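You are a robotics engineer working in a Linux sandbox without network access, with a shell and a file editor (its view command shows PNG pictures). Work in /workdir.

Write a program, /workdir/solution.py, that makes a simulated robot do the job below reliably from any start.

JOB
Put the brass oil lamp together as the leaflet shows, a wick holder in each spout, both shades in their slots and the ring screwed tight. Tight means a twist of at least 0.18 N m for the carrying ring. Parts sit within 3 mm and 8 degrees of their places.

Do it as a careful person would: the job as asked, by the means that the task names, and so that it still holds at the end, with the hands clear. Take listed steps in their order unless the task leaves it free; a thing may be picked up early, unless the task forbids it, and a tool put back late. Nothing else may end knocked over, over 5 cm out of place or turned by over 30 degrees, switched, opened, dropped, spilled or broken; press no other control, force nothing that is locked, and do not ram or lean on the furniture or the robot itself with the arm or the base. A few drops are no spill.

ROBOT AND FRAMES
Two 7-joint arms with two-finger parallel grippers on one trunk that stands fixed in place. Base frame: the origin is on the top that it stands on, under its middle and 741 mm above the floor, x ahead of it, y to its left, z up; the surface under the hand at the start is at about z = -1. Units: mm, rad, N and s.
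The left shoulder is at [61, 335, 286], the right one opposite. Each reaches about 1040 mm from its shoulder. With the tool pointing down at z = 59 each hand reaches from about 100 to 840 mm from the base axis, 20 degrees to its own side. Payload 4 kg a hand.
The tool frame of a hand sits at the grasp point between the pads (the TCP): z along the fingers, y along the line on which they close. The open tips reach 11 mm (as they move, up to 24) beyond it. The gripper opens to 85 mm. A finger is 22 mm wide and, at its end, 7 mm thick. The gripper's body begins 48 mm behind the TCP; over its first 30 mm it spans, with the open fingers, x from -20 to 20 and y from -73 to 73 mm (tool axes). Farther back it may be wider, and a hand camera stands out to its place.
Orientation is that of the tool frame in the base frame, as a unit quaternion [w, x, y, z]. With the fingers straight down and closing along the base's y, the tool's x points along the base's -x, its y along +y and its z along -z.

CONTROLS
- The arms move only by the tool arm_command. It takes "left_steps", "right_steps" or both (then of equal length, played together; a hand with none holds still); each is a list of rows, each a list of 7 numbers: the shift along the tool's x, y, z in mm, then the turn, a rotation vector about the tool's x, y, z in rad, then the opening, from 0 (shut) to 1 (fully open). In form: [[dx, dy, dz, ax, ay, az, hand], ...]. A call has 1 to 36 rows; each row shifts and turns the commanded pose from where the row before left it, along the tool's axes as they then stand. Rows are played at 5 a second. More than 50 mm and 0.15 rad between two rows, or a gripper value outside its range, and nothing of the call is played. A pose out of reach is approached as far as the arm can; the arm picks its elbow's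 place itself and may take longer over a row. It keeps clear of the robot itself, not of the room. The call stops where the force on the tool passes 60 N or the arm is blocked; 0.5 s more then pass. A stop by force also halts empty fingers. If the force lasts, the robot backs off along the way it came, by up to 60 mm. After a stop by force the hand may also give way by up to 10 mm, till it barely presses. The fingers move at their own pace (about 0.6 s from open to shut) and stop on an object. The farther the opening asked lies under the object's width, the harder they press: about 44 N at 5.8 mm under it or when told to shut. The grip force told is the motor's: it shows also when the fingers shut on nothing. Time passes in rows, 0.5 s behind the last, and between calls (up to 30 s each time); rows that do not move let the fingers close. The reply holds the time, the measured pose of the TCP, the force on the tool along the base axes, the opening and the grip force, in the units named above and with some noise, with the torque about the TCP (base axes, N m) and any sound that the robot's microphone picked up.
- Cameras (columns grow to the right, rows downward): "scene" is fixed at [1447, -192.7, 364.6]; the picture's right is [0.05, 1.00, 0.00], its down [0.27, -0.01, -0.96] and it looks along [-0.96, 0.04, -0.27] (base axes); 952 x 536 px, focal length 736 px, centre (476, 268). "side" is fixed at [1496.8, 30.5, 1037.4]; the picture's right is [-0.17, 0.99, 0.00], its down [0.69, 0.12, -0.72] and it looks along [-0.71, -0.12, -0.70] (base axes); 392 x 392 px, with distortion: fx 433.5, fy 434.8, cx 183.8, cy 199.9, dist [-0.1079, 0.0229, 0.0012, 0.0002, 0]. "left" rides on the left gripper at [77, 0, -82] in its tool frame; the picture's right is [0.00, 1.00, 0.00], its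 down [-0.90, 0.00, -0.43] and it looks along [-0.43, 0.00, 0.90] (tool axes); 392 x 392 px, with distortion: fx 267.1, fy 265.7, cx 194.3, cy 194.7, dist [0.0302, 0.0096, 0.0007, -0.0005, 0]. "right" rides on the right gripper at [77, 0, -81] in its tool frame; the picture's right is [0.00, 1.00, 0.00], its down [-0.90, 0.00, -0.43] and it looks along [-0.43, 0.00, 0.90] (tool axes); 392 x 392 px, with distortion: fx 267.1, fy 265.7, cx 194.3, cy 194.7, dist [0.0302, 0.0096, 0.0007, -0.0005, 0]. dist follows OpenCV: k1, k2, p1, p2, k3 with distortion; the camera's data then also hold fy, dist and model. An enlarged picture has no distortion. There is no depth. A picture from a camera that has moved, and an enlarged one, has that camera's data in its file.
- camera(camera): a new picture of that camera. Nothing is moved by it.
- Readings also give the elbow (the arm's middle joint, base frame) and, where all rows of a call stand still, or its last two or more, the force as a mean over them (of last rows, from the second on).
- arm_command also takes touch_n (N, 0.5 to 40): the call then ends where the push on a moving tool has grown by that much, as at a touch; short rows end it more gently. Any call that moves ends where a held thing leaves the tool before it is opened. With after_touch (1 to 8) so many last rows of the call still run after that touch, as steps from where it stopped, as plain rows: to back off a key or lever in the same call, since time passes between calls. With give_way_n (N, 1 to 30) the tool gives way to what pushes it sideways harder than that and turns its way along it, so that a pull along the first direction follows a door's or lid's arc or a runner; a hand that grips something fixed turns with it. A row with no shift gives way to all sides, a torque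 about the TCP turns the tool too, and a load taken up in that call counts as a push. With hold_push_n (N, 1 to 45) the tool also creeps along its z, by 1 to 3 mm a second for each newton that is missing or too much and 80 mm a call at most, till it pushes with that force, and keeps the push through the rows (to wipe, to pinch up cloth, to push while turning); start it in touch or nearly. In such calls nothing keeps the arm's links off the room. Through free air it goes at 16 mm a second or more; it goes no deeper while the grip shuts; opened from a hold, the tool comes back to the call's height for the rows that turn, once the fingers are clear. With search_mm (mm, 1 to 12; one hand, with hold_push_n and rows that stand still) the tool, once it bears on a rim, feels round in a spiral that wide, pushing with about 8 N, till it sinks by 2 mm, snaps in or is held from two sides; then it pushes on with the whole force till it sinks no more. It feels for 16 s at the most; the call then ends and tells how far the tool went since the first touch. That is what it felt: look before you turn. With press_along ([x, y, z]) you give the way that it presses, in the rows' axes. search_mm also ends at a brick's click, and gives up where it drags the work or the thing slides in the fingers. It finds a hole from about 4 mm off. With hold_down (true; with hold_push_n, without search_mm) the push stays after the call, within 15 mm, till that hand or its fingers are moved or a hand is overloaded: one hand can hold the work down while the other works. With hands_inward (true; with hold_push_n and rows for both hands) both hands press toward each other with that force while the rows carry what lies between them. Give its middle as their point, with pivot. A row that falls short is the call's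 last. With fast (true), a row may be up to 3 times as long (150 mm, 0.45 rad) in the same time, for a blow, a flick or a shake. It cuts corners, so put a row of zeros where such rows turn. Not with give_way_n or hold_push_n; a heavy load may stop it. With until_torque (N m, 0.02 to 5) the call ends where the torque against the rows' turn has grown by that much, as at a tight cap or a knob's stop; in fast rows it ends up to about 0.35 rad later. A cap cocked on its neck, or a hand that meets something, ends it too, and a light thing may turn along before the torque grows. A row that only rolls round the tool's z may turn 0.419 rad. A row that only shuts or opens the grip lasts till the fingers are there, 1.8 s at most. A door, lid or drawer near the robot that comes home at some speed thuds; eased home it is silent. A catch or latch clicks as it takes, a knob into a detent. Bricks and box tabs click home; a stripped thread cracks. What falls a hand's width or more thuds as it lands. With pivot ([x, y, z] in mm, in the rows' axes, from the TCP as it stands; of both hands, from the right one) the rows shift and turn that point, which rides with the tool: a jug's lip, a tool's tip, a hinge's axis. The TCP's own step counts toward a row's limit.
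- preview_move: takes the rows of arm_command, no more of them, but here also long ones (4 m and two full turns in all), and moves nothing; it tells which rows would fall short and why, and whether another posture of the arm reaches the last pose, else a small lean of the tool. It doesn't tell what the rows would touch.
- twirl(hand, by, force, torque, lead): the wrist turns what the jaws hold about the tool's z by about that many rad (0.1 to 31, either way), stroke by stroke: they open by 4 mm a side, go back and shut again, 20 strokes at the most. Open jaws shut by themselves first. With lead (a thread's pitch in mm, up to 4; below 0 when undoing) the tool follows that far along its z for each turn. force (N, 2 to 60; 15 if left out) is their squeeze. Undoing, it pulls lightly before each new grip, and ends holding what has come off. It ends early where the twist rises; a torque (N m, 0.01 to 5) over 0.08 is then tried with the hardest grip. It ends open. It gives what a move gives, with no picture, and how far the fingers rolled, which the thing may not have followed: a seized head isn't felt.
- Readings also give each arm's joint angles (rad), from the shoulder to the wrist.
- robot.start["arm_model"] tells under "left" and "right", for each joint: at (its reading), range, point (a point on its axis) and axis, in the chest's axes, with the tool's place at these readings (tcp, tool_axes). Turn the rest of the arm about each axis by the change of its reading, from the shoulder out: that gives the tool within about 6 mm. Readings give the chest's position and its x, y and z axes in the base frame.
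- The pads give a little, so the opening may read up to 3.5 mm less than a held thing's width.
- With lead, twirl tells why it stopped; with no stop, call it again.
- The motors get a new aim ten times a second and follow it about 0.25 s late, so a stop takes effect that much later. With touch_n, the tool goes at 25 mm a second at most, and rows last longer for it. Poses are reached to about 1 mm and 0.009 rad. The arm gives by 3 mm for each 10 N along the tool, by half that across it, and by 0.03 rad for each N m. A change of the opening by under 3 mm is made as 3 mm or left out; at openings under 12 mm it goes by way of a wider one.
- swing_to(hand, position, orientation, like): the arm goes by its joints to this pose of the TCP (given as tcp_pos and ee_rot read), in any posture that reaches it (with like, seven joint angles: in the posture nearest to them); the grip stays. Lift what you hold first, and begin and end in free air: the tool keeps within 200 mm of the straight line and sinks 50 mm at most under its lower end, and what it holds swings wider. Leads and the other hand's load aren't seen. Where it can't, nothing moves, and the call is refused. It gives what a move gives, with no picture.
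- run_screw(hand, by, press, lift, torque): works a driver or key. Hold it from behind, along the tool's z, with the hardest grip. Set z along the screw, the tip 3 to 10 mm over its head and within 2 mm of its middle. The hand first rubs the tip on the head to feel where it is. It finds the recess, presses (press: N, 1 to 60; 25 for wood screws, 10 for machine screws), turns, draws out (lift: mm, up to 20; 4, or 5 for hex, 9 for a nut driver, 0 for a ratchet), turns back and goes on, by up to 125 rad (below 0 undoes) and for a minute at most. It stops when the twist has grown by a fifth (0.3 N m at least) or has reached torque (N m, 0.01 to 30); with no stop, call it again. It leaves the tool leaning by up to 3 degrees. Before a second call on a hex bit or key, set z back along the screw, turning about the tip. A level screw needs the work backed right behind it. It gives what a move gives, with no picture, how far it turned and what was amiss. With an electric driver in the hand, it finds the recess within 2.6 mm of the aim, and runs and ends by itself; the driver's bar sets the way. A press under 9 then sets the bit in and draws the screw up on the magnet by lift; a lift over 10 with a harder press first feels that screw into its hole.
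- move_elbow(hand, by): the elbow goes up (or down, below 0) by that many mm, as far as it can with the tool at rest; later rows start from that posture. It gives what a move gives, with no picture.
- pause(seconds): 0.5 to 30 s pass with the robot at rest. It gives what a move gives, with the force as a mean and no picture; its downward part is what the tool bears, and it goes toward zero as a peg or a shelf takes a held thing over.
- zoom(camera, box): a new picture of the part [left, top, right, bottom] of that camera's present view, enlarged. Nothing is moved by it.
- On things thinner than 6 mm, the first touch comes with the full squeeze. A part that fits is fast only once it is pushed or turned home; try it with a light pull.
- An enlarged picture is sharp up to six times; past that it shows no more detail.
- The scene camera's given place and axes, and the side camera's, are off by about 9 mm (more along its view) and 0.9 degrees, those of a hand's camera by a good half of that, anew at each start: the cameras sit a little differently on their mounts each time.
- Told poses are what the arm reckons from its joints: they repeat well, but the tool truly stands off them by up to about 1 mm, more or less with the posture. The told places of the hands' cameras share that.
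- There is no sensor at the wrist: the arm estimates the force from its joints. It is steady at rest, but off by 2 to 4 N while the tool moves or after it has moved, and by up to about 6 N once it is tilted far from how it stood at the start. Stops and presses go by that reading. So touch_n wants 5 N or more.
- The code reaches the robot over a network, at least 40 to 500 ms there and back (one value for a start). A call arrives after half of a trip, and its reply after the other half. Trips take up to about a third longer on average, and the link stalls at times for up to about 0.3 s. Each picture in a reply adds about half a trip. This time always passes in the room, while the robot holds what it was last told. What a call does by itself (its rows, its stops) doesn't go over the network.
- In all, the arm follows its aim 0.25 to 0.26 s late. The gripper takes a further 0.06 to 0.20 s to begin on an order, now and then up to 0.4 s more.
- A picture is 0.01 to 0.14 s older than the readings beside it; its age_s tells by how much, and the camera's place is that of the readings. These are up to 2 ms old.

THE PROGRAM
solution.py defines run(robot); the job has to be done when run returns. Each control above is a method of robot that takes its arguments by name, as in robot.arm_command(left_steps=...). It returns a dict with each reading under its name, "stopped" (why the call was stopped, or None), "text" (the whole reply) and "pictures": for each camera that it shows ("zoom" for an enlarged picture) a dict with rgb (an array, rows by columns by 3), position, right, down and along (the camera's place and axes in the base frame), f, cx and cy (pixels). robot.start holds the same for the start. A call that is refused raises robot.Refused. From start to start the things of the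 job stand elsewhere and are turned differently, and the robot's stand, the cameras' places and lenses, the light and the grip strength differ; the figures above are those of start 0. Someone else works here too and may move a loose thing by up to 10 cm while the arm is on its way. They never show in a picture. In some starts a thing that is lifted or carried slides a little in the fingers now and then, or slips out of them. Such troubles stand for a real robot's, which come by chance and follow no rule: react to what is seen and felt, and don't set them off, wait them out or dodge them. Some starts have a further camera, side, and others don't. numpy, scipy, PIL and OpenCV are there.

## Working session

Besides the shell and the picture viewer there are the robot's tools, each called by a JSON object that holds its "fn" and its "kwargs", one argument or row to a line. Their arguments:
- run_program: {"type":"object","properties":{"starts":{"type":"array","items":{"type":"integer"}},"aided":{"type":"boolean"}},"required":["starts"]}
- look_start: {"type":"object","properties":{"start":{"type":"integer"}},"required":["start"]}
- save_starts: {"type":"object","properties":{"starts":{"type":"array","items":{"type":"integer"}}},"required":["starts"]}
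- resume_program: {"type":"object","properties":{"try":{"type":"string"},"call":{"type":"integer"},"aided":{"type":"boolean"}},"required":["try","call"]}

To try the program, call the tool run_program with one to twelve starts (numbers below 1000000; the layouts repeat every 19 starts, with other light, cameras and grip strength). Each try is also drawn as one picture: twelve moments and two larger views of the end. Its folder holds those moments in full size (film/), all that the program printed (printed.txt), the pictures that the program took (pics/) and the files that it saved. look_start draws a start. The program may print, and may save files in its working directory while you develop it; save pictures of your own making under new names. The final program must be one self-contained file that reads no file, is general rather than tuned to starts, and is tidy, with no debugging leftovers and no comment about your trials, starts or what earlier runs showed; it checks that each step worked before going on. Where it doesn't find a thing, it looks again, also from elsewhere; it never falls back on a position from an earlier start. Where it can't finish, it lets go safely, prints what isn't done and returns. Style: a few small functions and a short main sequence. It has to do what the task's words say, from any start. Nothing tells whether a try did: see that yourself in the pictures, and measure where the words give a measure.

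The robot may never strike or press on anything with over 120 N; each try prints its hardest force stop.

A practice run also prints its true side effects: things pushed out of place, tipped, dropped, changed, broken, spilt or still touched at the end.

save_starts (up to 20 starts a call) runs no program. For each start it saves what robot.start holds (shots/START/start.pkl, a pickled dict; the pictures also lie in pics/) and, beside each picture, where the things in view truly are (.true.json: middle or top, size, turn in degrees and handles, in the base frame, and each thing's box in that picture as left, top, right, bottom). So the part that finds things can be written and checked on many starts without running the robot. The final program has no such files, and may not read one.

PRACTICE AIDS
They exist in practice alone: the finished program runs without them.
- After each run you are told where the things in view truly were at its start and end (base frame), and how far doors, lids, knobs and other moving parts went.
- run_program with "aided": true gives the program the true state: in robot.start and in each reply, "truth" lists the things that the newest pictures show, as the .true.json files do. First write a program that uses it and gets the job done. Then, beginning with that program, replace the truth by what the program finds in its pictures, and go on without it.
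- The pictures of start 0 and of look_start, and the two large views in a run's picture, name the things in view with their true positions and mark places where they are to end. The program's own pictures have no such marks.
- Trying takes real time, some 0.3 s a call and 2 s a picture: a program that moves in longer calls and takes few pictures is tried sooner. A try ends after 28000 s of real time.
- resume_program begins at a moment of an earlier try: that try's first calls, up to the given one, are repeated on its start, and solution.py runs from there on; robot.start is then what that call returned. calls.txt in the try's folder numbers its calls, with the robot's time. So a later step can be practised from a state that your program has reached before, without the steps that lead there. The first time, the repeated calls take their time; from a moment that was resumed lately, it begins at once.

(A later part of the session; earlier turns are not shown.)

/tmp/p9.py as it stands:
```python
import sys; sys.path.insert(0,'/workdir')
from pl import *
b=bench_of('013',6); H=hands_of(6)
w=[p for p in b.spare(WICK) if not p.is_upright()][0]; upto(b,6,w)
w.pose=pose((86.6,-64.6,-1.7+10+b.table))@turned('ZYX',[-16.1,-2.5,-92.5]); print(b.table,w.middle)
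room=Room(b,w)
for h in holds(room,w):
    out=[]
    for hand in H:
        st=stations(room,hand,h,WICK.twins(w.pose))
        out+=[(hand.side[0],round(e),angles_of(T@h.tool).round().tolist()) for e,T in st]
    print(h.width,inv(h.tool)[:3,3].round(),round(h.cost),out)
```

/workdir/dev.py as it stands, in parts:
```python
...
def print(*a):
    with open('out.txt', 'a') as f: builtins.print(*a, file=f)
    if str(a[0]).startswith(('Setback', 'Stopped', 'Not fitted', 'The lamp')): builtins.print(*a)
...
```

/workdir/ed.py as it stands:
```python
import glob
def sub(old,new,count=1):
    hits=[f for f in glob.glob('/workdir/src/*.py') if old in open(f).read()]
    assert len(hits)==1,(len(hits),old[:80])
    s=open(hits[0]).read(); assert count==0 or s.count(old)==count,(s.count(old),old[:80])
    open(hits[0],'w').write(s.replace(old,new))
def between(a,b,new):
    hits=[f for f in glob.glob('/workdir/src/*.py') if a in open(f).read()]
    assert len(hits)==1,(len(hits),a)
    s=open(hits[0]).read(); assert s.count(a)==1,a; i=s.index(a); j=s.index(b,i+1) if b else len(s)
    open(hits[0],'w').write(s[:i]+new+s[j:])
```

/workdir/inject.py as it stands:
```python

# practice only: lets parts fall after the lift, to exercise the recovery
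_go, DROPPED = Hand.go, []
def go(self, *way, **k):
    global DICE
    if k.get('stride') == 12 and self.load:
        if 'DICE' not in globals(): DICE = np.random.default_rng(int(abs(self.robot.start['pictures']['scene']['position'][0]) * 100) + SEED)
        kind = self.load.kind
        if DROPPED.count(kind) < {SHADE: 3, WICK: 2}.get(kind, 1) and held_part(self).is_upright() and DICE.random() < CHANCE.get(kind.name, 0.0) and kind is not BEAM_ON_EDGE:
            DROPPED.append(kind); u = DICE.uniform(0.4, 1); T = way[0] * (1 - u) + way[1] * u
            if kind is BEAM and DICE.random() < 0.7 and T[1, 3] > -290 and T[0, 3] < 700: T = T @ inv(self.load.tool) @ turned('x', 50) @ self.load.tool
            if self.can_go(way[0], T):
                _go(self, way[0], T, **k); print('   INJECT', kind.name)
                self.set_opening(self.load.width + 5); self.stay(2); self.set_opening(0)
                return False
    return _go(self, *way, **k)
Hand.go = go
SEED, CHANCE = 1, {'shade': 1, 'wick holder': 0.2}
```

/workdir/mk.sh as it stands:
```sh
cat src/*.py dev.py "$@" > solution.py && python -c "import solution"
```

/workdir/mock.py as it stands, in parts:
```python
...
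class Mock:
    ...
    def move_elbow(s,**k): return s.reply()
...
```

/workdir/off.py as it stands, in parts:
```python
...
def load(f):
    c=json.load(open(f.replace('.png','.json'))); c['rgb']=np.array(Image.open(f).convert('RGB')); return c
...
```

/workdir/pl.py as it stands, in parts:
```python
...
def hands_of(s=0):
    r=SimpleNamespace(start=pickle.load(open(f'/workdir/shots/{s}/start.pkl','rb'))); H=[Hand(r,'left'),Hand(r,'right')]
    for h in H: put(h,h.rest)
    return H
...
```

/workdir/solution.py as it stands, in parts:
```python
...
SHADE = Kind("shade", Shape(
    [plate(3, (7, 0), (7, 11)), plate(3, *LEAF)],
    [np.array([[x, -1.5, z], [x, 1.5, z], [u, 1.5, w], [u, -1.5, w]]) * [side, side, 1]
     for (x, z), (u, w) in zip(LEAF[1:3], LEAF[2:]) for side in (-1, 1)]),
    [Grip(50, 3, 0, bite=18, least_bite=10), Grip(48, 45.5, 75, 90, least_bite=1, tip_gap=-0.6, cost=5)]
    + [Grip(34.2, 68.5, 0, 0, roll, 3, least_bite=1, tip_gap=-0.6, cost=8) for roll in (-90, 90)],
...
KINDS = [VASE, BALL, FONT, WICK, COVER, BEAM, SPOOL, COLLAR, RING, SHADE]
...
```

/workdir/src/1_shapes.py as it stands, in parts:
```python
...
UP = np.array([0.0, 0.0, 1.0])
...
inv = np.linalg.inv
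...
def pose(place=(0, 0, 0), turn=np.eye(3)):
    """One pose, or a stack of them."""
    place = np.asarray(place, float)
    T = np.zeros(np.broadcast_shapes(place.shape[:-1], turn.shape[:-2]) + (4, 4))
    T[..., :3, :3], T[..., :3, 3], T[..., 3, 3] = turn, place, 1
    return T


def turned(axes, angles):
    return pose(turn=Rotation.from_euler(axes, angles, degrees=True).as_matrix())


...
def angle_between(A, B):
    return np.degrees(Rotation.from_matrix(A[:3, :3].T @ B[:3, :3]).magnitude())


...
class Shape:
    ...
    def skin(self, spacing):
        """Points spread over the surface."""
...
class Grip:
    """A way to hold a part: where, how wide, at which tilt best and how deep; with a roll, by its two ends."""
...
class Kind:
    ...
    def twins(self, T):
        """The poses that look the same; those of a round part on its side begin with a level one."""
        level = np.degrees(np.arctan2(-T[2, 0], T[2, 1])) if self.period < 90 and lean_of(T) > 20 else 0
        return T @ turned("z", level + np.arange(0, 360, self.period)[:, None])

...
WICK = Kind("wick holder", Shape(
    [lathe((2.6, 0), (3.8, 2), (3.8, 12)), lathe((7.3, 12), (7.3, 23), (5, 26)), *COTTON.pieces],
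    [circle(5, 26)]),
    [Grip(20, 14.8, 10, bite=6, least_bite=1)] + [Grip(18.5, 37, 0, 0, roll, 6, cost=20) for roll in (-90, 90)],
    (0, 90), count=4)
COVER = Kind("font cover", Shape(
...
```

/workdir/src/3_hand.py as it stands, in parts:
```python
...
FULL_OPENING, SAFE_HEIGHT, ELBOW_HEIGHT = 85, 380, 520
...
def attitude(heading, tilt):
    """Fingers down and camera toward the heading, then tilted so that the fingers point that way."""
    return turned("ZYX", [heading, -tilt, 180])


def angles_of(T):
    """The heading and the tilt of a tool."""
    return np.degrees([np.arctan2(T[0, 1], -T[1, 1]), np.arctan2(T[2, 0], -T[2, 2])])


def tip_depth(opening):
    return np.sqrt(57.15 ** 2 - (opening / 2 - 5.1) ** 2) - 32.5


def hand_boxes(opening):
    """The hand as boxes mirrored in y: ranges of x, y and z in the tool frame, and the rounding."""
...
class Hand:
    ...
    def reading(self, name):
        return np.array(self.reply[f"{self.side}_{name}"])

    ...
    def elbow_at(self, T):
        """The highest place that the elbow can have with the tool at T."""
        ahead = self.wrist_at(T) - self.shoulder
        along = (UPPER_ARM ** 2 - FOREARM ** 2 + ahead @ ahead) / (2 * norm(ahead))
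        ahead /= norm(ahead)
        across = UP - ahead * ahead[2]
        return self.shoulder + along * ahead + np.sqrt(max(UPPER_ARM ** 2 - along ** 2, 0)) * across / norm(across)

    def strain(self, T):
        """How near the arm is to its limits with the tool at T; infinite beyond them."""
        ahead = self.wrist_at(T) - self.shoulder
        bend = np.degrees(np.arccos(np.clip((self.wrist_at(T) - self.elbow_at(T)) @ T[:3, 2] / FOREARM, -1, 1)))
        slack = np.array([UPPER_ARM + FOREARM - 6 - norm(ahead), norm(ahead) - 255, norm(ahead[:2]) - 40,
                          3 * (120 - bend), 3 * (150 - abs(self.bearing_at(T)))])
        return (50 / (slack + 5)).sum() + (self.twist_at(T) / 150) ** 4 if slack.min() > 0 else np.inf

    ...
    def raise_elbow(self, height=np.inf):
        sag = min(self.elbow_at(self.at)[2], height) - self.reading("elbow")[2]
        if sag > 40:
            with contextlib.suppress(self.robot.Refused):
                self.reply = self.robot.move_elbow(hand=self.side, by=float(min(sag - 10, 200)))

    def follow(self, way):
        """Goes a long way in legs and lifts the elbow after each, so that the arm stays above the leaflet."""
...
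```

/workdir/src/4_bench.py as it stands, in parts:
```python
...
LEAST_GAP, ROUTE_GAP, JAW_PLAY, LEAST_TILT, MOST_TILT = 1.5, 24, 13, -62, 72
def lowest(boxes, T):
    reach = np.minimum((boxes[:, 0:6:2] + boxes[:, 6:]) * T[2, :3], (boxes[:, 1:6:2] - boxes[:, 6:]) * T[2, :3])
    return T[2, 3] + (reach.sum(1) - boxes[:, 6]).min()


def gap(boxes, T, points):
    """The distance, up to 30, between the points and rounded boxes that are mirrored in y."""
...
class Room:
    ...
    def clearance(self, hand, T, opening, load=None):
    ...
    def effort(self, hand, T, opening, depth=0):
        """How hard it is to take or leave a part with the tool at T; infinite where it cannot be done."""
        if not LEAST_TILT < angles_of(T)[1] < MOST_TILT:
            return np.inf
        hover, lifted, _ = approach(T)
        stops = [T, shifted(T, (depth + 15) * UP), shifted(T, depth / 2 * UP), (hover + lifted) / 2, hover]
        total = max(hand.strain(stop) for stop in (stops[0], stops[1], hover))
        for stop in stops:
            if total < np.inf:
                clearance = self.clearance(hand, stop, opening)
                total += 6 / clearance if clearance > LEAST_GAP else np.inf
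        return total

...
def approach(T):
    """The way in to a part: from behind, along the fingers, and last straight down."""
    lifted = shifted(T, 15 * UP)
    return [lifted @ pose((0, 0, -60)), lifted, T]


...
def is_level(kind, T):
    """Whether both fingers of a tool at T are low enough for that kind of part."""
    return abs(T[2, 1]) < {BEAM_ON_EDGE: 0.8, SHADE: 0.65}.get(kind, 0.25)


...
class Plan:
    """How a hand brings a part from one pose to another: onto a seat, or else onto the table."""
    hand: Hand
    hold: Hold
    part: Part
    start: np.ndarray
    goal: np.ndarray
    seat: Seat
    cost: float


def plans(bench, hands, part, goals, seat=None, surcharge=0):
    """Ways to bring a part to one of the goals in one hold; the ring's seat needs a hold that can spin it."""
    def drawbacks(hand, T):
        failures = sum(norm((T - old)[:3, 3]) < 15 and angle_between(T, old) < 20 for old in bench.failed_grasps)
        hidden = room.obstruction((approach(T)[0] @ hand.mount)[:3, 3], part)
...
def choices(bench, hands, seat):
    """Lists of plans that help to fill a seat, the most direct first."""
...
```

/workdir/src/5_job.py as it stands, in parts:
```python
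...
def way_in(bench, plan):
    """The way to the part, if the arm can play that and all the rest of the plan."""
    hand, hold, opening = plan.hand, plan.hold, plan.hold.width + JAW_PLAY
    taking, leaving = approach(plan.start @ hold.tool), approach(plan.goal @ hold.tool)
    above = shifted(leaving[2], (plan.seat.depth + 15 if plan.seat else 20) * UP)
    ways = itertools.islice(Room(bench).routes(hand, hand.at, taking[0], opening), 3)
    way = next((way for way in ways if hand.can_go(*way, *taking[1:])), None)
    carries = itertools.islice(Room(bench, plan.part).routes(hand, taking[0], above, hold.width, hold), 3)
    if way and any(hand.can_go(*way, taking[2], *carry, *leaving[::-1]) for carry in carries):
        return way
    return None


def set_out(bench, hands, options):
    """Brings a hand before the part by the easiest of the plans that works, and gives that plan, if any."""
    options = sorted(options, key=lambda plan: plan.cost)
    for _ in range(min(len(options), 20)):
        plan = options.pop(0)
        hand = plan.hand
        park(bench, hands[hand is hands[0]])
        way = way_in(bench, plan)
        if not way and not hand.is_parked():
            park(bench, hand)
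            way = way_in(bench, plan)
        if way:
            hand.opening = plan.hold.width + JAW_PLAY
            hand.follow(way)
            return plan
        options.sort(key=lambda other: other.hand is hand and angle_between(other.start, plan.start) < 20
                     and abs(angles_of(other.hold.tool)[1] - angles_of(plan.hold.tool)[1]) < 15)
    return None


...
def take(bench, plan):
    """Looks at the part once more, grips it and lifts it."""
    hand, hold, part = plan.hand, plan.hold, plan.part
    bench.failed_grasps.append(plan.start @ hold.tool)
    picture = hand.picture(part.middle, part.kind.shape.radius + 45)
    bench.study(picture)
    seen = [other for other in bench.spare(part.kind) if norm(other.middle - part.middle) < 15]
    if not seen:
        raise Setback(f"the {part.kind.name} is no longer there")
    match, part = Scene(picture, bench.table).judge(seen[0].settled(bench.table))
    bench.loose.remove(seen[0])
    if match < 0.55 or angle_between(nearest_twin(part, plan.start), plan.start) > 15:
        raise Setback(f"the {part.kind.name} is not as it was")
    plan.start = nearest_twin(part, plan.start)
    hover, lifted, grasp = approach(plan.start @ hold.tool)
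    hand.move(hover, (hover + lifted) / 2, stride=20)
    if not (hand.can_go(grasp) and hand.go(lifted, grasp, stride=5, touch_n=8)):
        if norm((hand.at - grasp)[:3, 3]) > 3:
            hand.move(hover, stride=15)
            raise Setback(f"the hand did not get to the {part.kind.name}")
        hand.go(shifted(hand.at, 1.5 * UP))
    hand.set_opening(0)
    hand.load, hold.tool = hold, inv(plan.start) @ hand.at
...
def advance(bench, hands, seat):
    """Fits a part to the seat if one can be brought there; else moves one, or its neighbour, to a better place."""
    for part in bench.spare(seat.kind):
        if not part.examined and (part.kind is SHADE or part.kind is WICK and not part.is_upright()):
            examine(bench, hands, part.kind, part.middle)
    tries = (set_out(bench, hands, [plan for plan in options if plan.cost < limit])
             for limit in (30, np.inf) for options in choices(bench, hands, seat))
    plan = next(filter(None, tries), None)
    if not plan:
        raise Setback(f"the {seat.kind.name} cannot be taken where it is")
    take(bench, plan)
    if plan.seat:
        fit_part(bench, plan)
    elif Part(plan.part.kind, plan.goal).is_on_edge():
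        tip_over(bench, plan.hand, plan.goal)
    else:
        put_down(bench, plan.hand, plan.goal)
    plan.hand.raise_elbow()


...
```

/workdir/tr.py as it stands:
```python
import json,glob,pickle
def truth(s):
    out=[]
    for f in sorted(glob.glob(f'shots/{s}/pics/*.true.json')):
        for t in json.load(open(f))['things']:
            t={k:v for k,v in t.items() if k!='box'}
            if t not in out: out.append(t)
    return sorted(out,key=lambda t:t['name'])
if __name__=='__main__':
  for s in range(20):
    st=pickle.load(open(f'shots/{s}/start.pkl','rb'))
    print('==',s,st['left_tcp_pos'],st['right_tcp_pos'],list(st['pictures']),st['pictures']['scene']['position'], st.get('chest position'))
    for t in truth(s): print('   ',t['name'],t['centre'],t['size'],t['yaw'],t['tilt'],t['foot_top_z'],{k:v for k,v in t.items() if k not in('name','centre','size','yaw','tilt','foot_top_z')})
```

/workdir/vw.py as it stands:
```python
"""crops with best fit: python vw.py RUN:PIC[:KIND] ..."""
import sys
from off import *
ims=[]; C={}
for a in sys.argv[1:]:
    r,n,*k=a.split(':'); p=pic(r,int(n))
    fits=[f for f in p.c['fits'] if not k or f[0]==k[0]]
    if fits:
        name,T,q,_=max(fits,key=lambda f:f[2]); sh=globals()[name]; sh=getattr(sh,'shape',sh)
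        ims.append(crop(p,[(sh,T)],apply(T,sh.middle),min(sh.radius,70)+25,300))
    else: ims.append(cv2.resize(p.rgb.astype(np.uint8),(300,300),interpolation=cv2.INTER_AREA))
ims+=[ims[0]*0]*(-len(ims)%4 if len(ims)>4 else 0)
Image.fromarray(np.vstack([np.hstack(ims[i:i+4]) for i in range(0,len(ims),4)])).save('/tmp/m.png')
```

```bash
cd /workdir; python /tmp/p9.py | grep -v '\[\]$' | cut -c1-200; python /tmp/p9.py | grep -c '^37'; cat >> /tmp/p9.py <<'E'
print('--')
for grip in WICK.grips[1:]:
  for tilt in (-30,-15,0,15,30):
    plumb, turn = (turned("x", grip.roll) @ attitude(grip.heading, a) for a in (0, tilt))
    twin = min(WICK.twins(w.pose), key=lambda T: abs((T @ plumb)[2, 1]) + (T @ plumb)[2, 2])
    snug,wide=hand_boxes(40),hand_boxes(50)
    tool=pose(grip.height*UP)@turn@inv(pose((0,0,tip_depth(37)-4)))
    around = room.points[room.tree.query_ball_point(w.middle, 70)]
    print('#',grip.roll,tilt,angles_of(twin@turn).round(),round(lowest(snug,twin@tool)-room.table,1),round(gap(snug,tool,WICK.shape.skin(5)),1),round(gap(wide,twin@tool,around),1),round(room.clearance(H[0],twin@tool,50),1))
E
python /tmp/p9.py | grep '^#'
```

```text
-5.0 [ 91.94 -46.24   2.47]
14.8 [23.  0. 10.] 13 [('l', 5, [-106.0, -28.0])]
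14.8 [23.  0. 11.] 13 [('l', 3, [-106.0, -23.0])]
14.8 [22.  0. 13.] 12 [('l', 5, [-106.0, -18.0])]
14.8 [-22.   0.  13.] 10 [('l', 7, [74.0, 18.0])]
14.8 [-23.   0.  11.] 11 [('l', 5, [74.0, 23.0])]
14.8 [-23.   0.  10.] 11 [('l', 6, [74.0, 28.0])]
0
# -90 -30 [164. -30.] -1.5 1.5 -2.0 -55.0
# -90 -15 [164. -15.] 0.5 1.5 -2.0 -15.1
# -90 0 [164.   0.] 2.8 1.5 -2.0 -10.0
# -90 15 [164.  15.] 0.5 1.5 -2.0 -3.3
# -90 30 [164.  30.] -1.5 1.5 -2.0 -2.0
# 90 -30 [-16. -30.] 0.6 1.5 -2.0 -2.0
# 90 -15 [-16. -15.] 2.6 1.5 -2.0 -2.0
# 90 0 [-16.   0.] 4.8 1.5 -2.0 -2.0
# 90 15 [-16.  15.] 2.6 1.5 -2.0 -15.1
# 90 30 [-16.  30.] 0.6 1.5 -2.0 -55.0
```

```bash
cd /workdir; python vw.py 019_start101:69 019_start101:70 019_start101:71 019_start82:68
```

```text
(no output)
```

View /tmp/m.png

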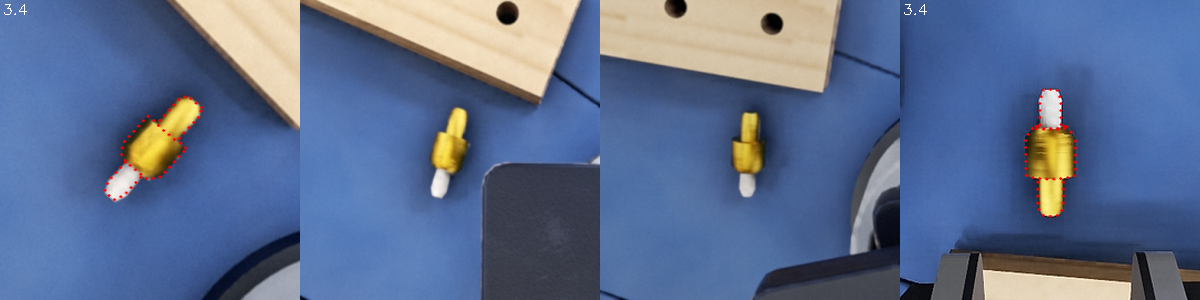

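```bash
cd /workdir; cat > /tmp/e.py <<'E'
import sys; sys.path.insert(0,'/workdir')
from ed import *
sub('''    [Grip(20, 14.8, 10, bite=6, least_bite=1)] + [Grip(18.5, 37, 0, 0, roll, 6, cost=20) for roll in (-90, 90)],
    (0, 90), count=4)''','''    [Grip(20, 14.8, 10, bite=6, least_bite=1), Grip(20, 14.8, 10, bite=3, least_bite=1, tip_gap=3.8, cost=6)]
    + [Grip(18.5, 37, 0, 0, roll, 6, cost=20) for roll in (-90, 90)], (0, 90), count=4)''')
sub('.get(kind, 0.25)','.get(kind, 0.27)')
sub('''    seat: Seat
    cost: float

''','''    seat: Seat
    cost: float

    @property
    def grasp(self):
        return self.start @ self.hold.tool

''')
sub('''    taking, leaving = approach(plan.start @ hold.tool), approach(plan.goal @ hold.tool)''','''    taking, leaving = approach(plan.grasp), approach(plan.goal @ hold.tool)''')
sub('''range(min(len(options), 20))''','''range(min(len(options), 30))''')
sub('''            hand.opening = plan.hold.width + JAW_PLAY
            hand.follow(way)
            return plan
        options.sort(key=lambda other: other.hand is hand and angle_between(other.start, plan.start) < 20
                     and abs(angles_of(other.hold.tool)[1] - angles_of(plan.hold.tool)[1]) < 15)
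''','''            bench.failed_grasps.append(plan.grasp)
            hand.opening = plan.hold.width + JAW_PLAY
            hand.follow(way)
            return plan
        options.sort(key=lambda other: other.hand is hand and angle_between(other.grasp, plan.grasp) < 14)
''')
sub('''    bench.failed_grasps.append(plan.start @ hold.tool)
    picture''','''    picture''')
sub('''    hover, lifted, grasp = approach(plan.start @ hold.tool)''','''    hover, lifted, grasp = approach(plan.grasp)''')
sub('''             for limit in (30, np.inf) for options in choices(bench, hands, seat))''','''             for limit, lists in zip((30, np.inf), itertools.tee(choices(bench, hands, seat))) for options in lists)''')
sub('''        sag = min(self.elbow_at(self.at)[2], height) - self.reading("elbow")[2]
        if sag > 40:
            with contextlib.suppress(self.robot.Refused):
                self.reply = self.robot.move_elbow(hand=self.side, by=float(min(sag - 10, 200)))''','''        """Lifts a sagging elbow; the lower it is, the less it may sag."""
        elbow = self.reading("elbow")[2]
        sag = min(self.elbow_at(self.at)[2], height) - elbow
        if sag > np.interp(elbow, (380, ELBOW_HEIGHT), (5, 40)):
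            with contextlib.suppress(self.robot.Refused):
                self.reply = self.robot.move_elbow(hand=self.side, by=float(min(0.9 * sag, 200)))''')
E
python /tmp/e.py; sh mk.sh; python /tmp/p9.py | grep -v '\[\]$' | grep -v '^#' | cut -c1-150; grep -n "== carrying" runs/019_start29/out.txt | head -1; grep -n "^37[01]\|^51[0-9]" runs/019_start29/calls.txt | head -3; cat sb.py | head -30
```

```text
-5.0 [ 91.94 -46.24   2.47]
14.8 [22.  0.  7.] 15 [('l', 8, [-106.0, -42.0])]
14.8 [22.  0.  8.] 14 [('l', 6, [-106.0, -37.0])]
14.8 [23.  0. 10.] 13 [('l', 5, [-106.0, -28.0])]
14.8 [23.  0. 11.] 13 [('l', 3, [-107.0, -22.0])]
14.8 [22.  0. 13.] 12 [('l', 3, [-107.0, -17.0])]
14.8 [22.  0. 15.] 12 [('l', 3, [-107.0, -12.0])]
14.8 [22. -0. 29.] 8 [('l', 5, [-107.0, 23.0]), ('r', 7, [-107.0, 23.0])]
14.8 [18. -0. 32.] 8 [('l', 5, [-107.0, 28.0]), ('r', 6, [-107.0, 28.0])]
14.8 [17. -0. 33.] 7 [('l', 6, [-107.0, 33.0]), ('r', 6, [-107.0, 33.0])]
14.8 [ 7. -0. 35.] 7 [('r', 6, [-107.0, 38.0])]
14.8 [ 7. -0. 35.] 6 [('r', 6, [-107.0, 43.0])]
14.8 [ 7. -0. 35.] 6 [('r', 6, [-107.0, 48.0])]
14.8 [ 6. -0. 36.] 5 [('r', 6, [-107.0, 53.0])]
14.8 [-7. -0. 35.] 4 [('r', 4, [73.0, -43.0])]
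14.8 [-7. -0. 35.] 5 [('r', 4, [73.0, -38.0])]
14.8 [-17.  -0.  33.] 5 [('l', 7, [73.0, -33.0]), ('r', 4, [73.0, -33.0])]
14.8 [-18.  -0.  32.] 6 [('l', 5, [73.0, -28.0]), ('r', 4, [73.0, -28.0])]
14.8 [-22.   0.  15.] 10 [('l', 4, [73.0, 12.0])]
14.8 [-22.   0.  13.] 10 [('l', 7, [74.0, 18.0])]
14.8 [-23.   0.  11.] 11 [('l', 4, [73.0, 22.0])]
14.8 [-23.   0.  10.] 11 [('l', 6, [74.0, 28.0])]
14.8 [-22.   0.   8.] 12 [('l', 8, [74.0, 37.0])]
14.8 [-22.   0.   7.] 13 [('l', 9, [74.0, 42.0])]
14.8 [22.  0.  7.] 20 [('l', 7, [-106.0, -42.0])]
14.8 [23.  0.  9.] 20 [('l', 6, [-106.0, -37.0])]
14.8 [25.  0. 12.] 19 [('l', 4, [-106.0, -28.0])]
14.8 [25.  0. 14.] 19 [('l', 3, [-107.0, -22.0])]
14.8 [24.  0. 15.] 18 [('l', 3, [-107.0, -17.0])]
14.8 [23.  0. 17.] 18 [('l', 3, [-107.0, -12.0])]
14.8 [ 7. -0. 35.] 13 [('r', 6, [-107.0, 38.0])]
14.8 [ 7. -0. 35.] 12 [('r', 6, [-107.0, 43.0])]
14.8 [ 6. -0. 36.] 12 [('r', 6, [-107.0, 48.0])]
14.8 [ 5. -0. 37.] 11 [('r', 6, [-107.0, 53.0])]
14.8 [ 3. -0. 38.] 10 [('r', 10, [-107.0, 58.0])]
14.8 [-7. -0. 35.] 10 [('r', 4, [73.0, -43.0])]
14.8 [-7. -0. 35.] 11 [('r', 4, [73.0, -38.0])]
14.8 [-23.   0.  17.] 16 [('l', 4, [73.0, 12.0])]
14.8 [-24.   0.  15.] 16 [('l', 4, [73.0, 17.0])]
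14.8 [-25.   0.  14.] 17 [('l', 4, [73.0, 22.0])]
14.8 [-25.   0.  12.] 17 [('l', 6, [74.0, 28.0])]
14.8 [-23.   0.   9.] 18 [('l', 8, [74.0, 37.0])]
14.8 [-22.   0.   7.] 18 [('l', 9, [74.0, 42.0])]
--
337:== carrying ring [ 86.25 229.52   9.07] [-57.44  -0.15 100.7 ] cpu 97 call 503
370:370 488.4 s zoom
371:371 490.7 s preview_move
510:510 663.0 s preview_move
"""pictures at setbacks in take: python sb.py RUNGLOB"""
import sys,re
from sv import *
ims=[]
for d in sorted(glob.glob(f'/workdir/runs/{sys.argv[1]}')):
    L=open(d+'/out.txt').read().split('\n'); P=None
    for i,l in enumerate(L):
        if l.startswith('=='): head=l
        if l.startswith('   plan '): pl=l
        m=re.match(r'#\d+ t([\d.]+)',l)
        if m: t=float(m[1])
        if l.startswith('   !! take') and re.search('longer|as it was',l):
            P=P or pics(d.split('/')[-1],'take'); p=min(P,key=lambda p:abs(p.c['t']-t)); F=p.c['fits']
            c=np.array(re.search(r'\[([^\]]*)',head)[1].split(),float); tr=sorted([q for q in p.c['truth'] or [] if kind_of(q)],key=lambda q:norm(c-q['centre']))[:1]
            print(d[-11:],p.n,re.sub(' +',' ',head[:head.index('cpu')]+pl[7:pl.index('leave')]),l[-9:],[(f[0],show(f[1]),round(float(f[2]),2)) for f in F[-1:]],[(q['name'],q['centre'],q['yaw'],q['tilt']) for q in tr])
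            ims.append(cv2.resize(draw(p,[(globals()[f[0]].shape,f[1]) for f in F[-1:] if isinstance(globals().get(f[0]),Kind)]),(280,280),interpolation=cv2.INTER_AREA))
while len(ims)%4: ims.append(ims[0]*0)
if ims: Image.fromarray(np.vstack([np.hstack(ims[i:i+4]) for i in range(0,min(len(ims),12),4)])).save('/tmp/m.png')
```

```bash
cd /workdir; cat > /tmp/e.py <<'E'
import sys; sys.path.insert(0,'/workdir')
from ed import *
sub('''        total = max(hand.strain(stop) for stop in (stops[0], stops[1], hover))
''','''        total = max(hand.strain(stop) for stop in (stops[0], stops[1], hover))
        total += 4 * max(self.table - lowest(hand_boxes(opening), T), 0)
''')
E
python /tmp/e.py; sh mk.sh; python /tmp/p9.py | grep -v '\[\]$' | grep -v '^#' | awk 'NR%3==0' | cut -c1-150;  (timeout 560 python mock.py 10 drop:3 move:2 | tail -3)
```

```text
14.8 [22.  0.  8.] 14 [('l', 12, [-106.0, -37.0])]
14.8 [22.  0. 13.] 12 [('l', 3, [-107.0, -17.0])]
14.8 [18. -0. 32.] 8 [('l', 5, [-107.0, 28.0]), ('r', 6, [-107.0, 28.0])]
14.8 [ 7. -0. 35.] 6 [('r', 6, [-107.0, 43.0])]
14.8 [-7. -0. 35.] 4 [('r', 4, [73.0, -43.0])]
14.8 [-18.  -0.  32.] 6 [('l', 13, [73.0, -28.0]), ('r', 12, [73.0, -28.0])]
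14.8 [-23.   0.  11.] 11 [('l', 5, [74.0, 23.0])]
14.8 [-22.   0.   7.] 13 [('l', 9, [74.0, 42.0])]
14.8 [25.  0. 12.] 19 [('l', 4, [-106.0, -28.0])]
14.8 [23.  0. 17.] 18 [('l', 3, [-107.0, -12.0])]
14.8 [ 6. -0. 36.] 12 [('r', 6, [-107.0, 48.0])]
14.8 [-7. -0. 35.] 10 [('r', 4, [73.0, -43.0])]
14.8 [-24.   0.  15.] 16 [('l', 5, [73.0, 17.0])]
14.8 [-23.   0.   9.] 18 [('l', 8, [74.0, 37.0])]
Setback: the right hand did not get through.
The lamp is put together.
```

```bash
cd /workdir; ls shots | tr '\n' ' '; cat > mkinj.py <<'E'
"""python mkinj.py SEED CHANCE START.. : practice build with drops injected in these (saved) starts only"""
import sys,pickle,os
seed,ch,*st=sys.argv[1:]
sig=[round(pickle.load(open(f'/workdir/shots/{s}/start.pkl','rb'))['pictures']['scene']['position'][0],1) for s in st]
s=open('/workdir/inject.py').read().rsplit('SEED, CHANCE',1)[0]
s=s.replace("if k.get('stride') == 12 and self.load:",f"if k.get('stride') == 12 and self.load and round(self.robot.start['pictures']['scene']['position'][0], 1) in {[float(x) for x in sig]}:")
s=s.replace("DICE.uniform(0.4, 1)","DICE.uniform(0.7 if kind is SHADE else 0.45, 1)")
open('/tmp/inj.py','w').write(s+f"SEED, CHANCE = {seed}, {{k.name: {ch} * (0.4 if k is WICK else 1) for k in KINDS}}\n")
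os.system('cd /workdir; sh mk.sh /tmp/inj.py')
E
python mkinj.py 2 0.3 2 3 5 7 8 9 11 16; tail -16 solution.py | cut -c1-220; python -c "import ast;ast.parse(open('solution.py').read())"
```

```text
0 1 10 11 12 13 14 15 16 17 18 19 2 25 3 4 44 5 6 7 8 9 _go, DROPPED = Hand.go, []
def go(self, *way, **k):
    global DICE
    if k.get('stride') == 12 and self.load and round(self.robot.start['pictures']['scene']['position'][0], 1) in [1479.4, 1718.1, 372.1, 1362.4, 180.2, 476.9, 1283.7, 1355.6]:
        if 'DICE' not in globals(): DICE = np.random.default_rng(int(abs(self.robot.start['pictures']['scene']['position'][0]) * 100) + SEED)
        kind = self.load.kind
        if DROPPED.count(kind) < {SHADE: 3, WICK: 2}.get(kind, 1) and held_part(self).is_upright() and DICE.random() < CHANCE.get(kind.name, 0.0) and kind is not BEAM_ON_EDGE:
            DROPPED.append(kind); u = DICE.uniform(0.7 if kind is SHADE else 0.45, 1); T = way[0] * (1 - u) + way[1] * u
            if kind is BEAM and DICE.random() < 0.7 and T[1, 3] > -290 and T[0, 3] < 700: T = T @ inv(self.load.tool) @ turned('x', 50) @ self.load.tool
            if self.can_go(way[0], T):
                _go(self, way[0], T, **k); print('   INJECT', kind.name)
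                self.set_opening(self.load.width + 5); self.stay(2); self.set_opening(0)
                return False
    return _go(self, *way, **k)
Hand.go = go
SEED, CHANCE = 2, {k.name: 0.3 * (0.4 if k is WICK else 1) for k in KINDS}
```

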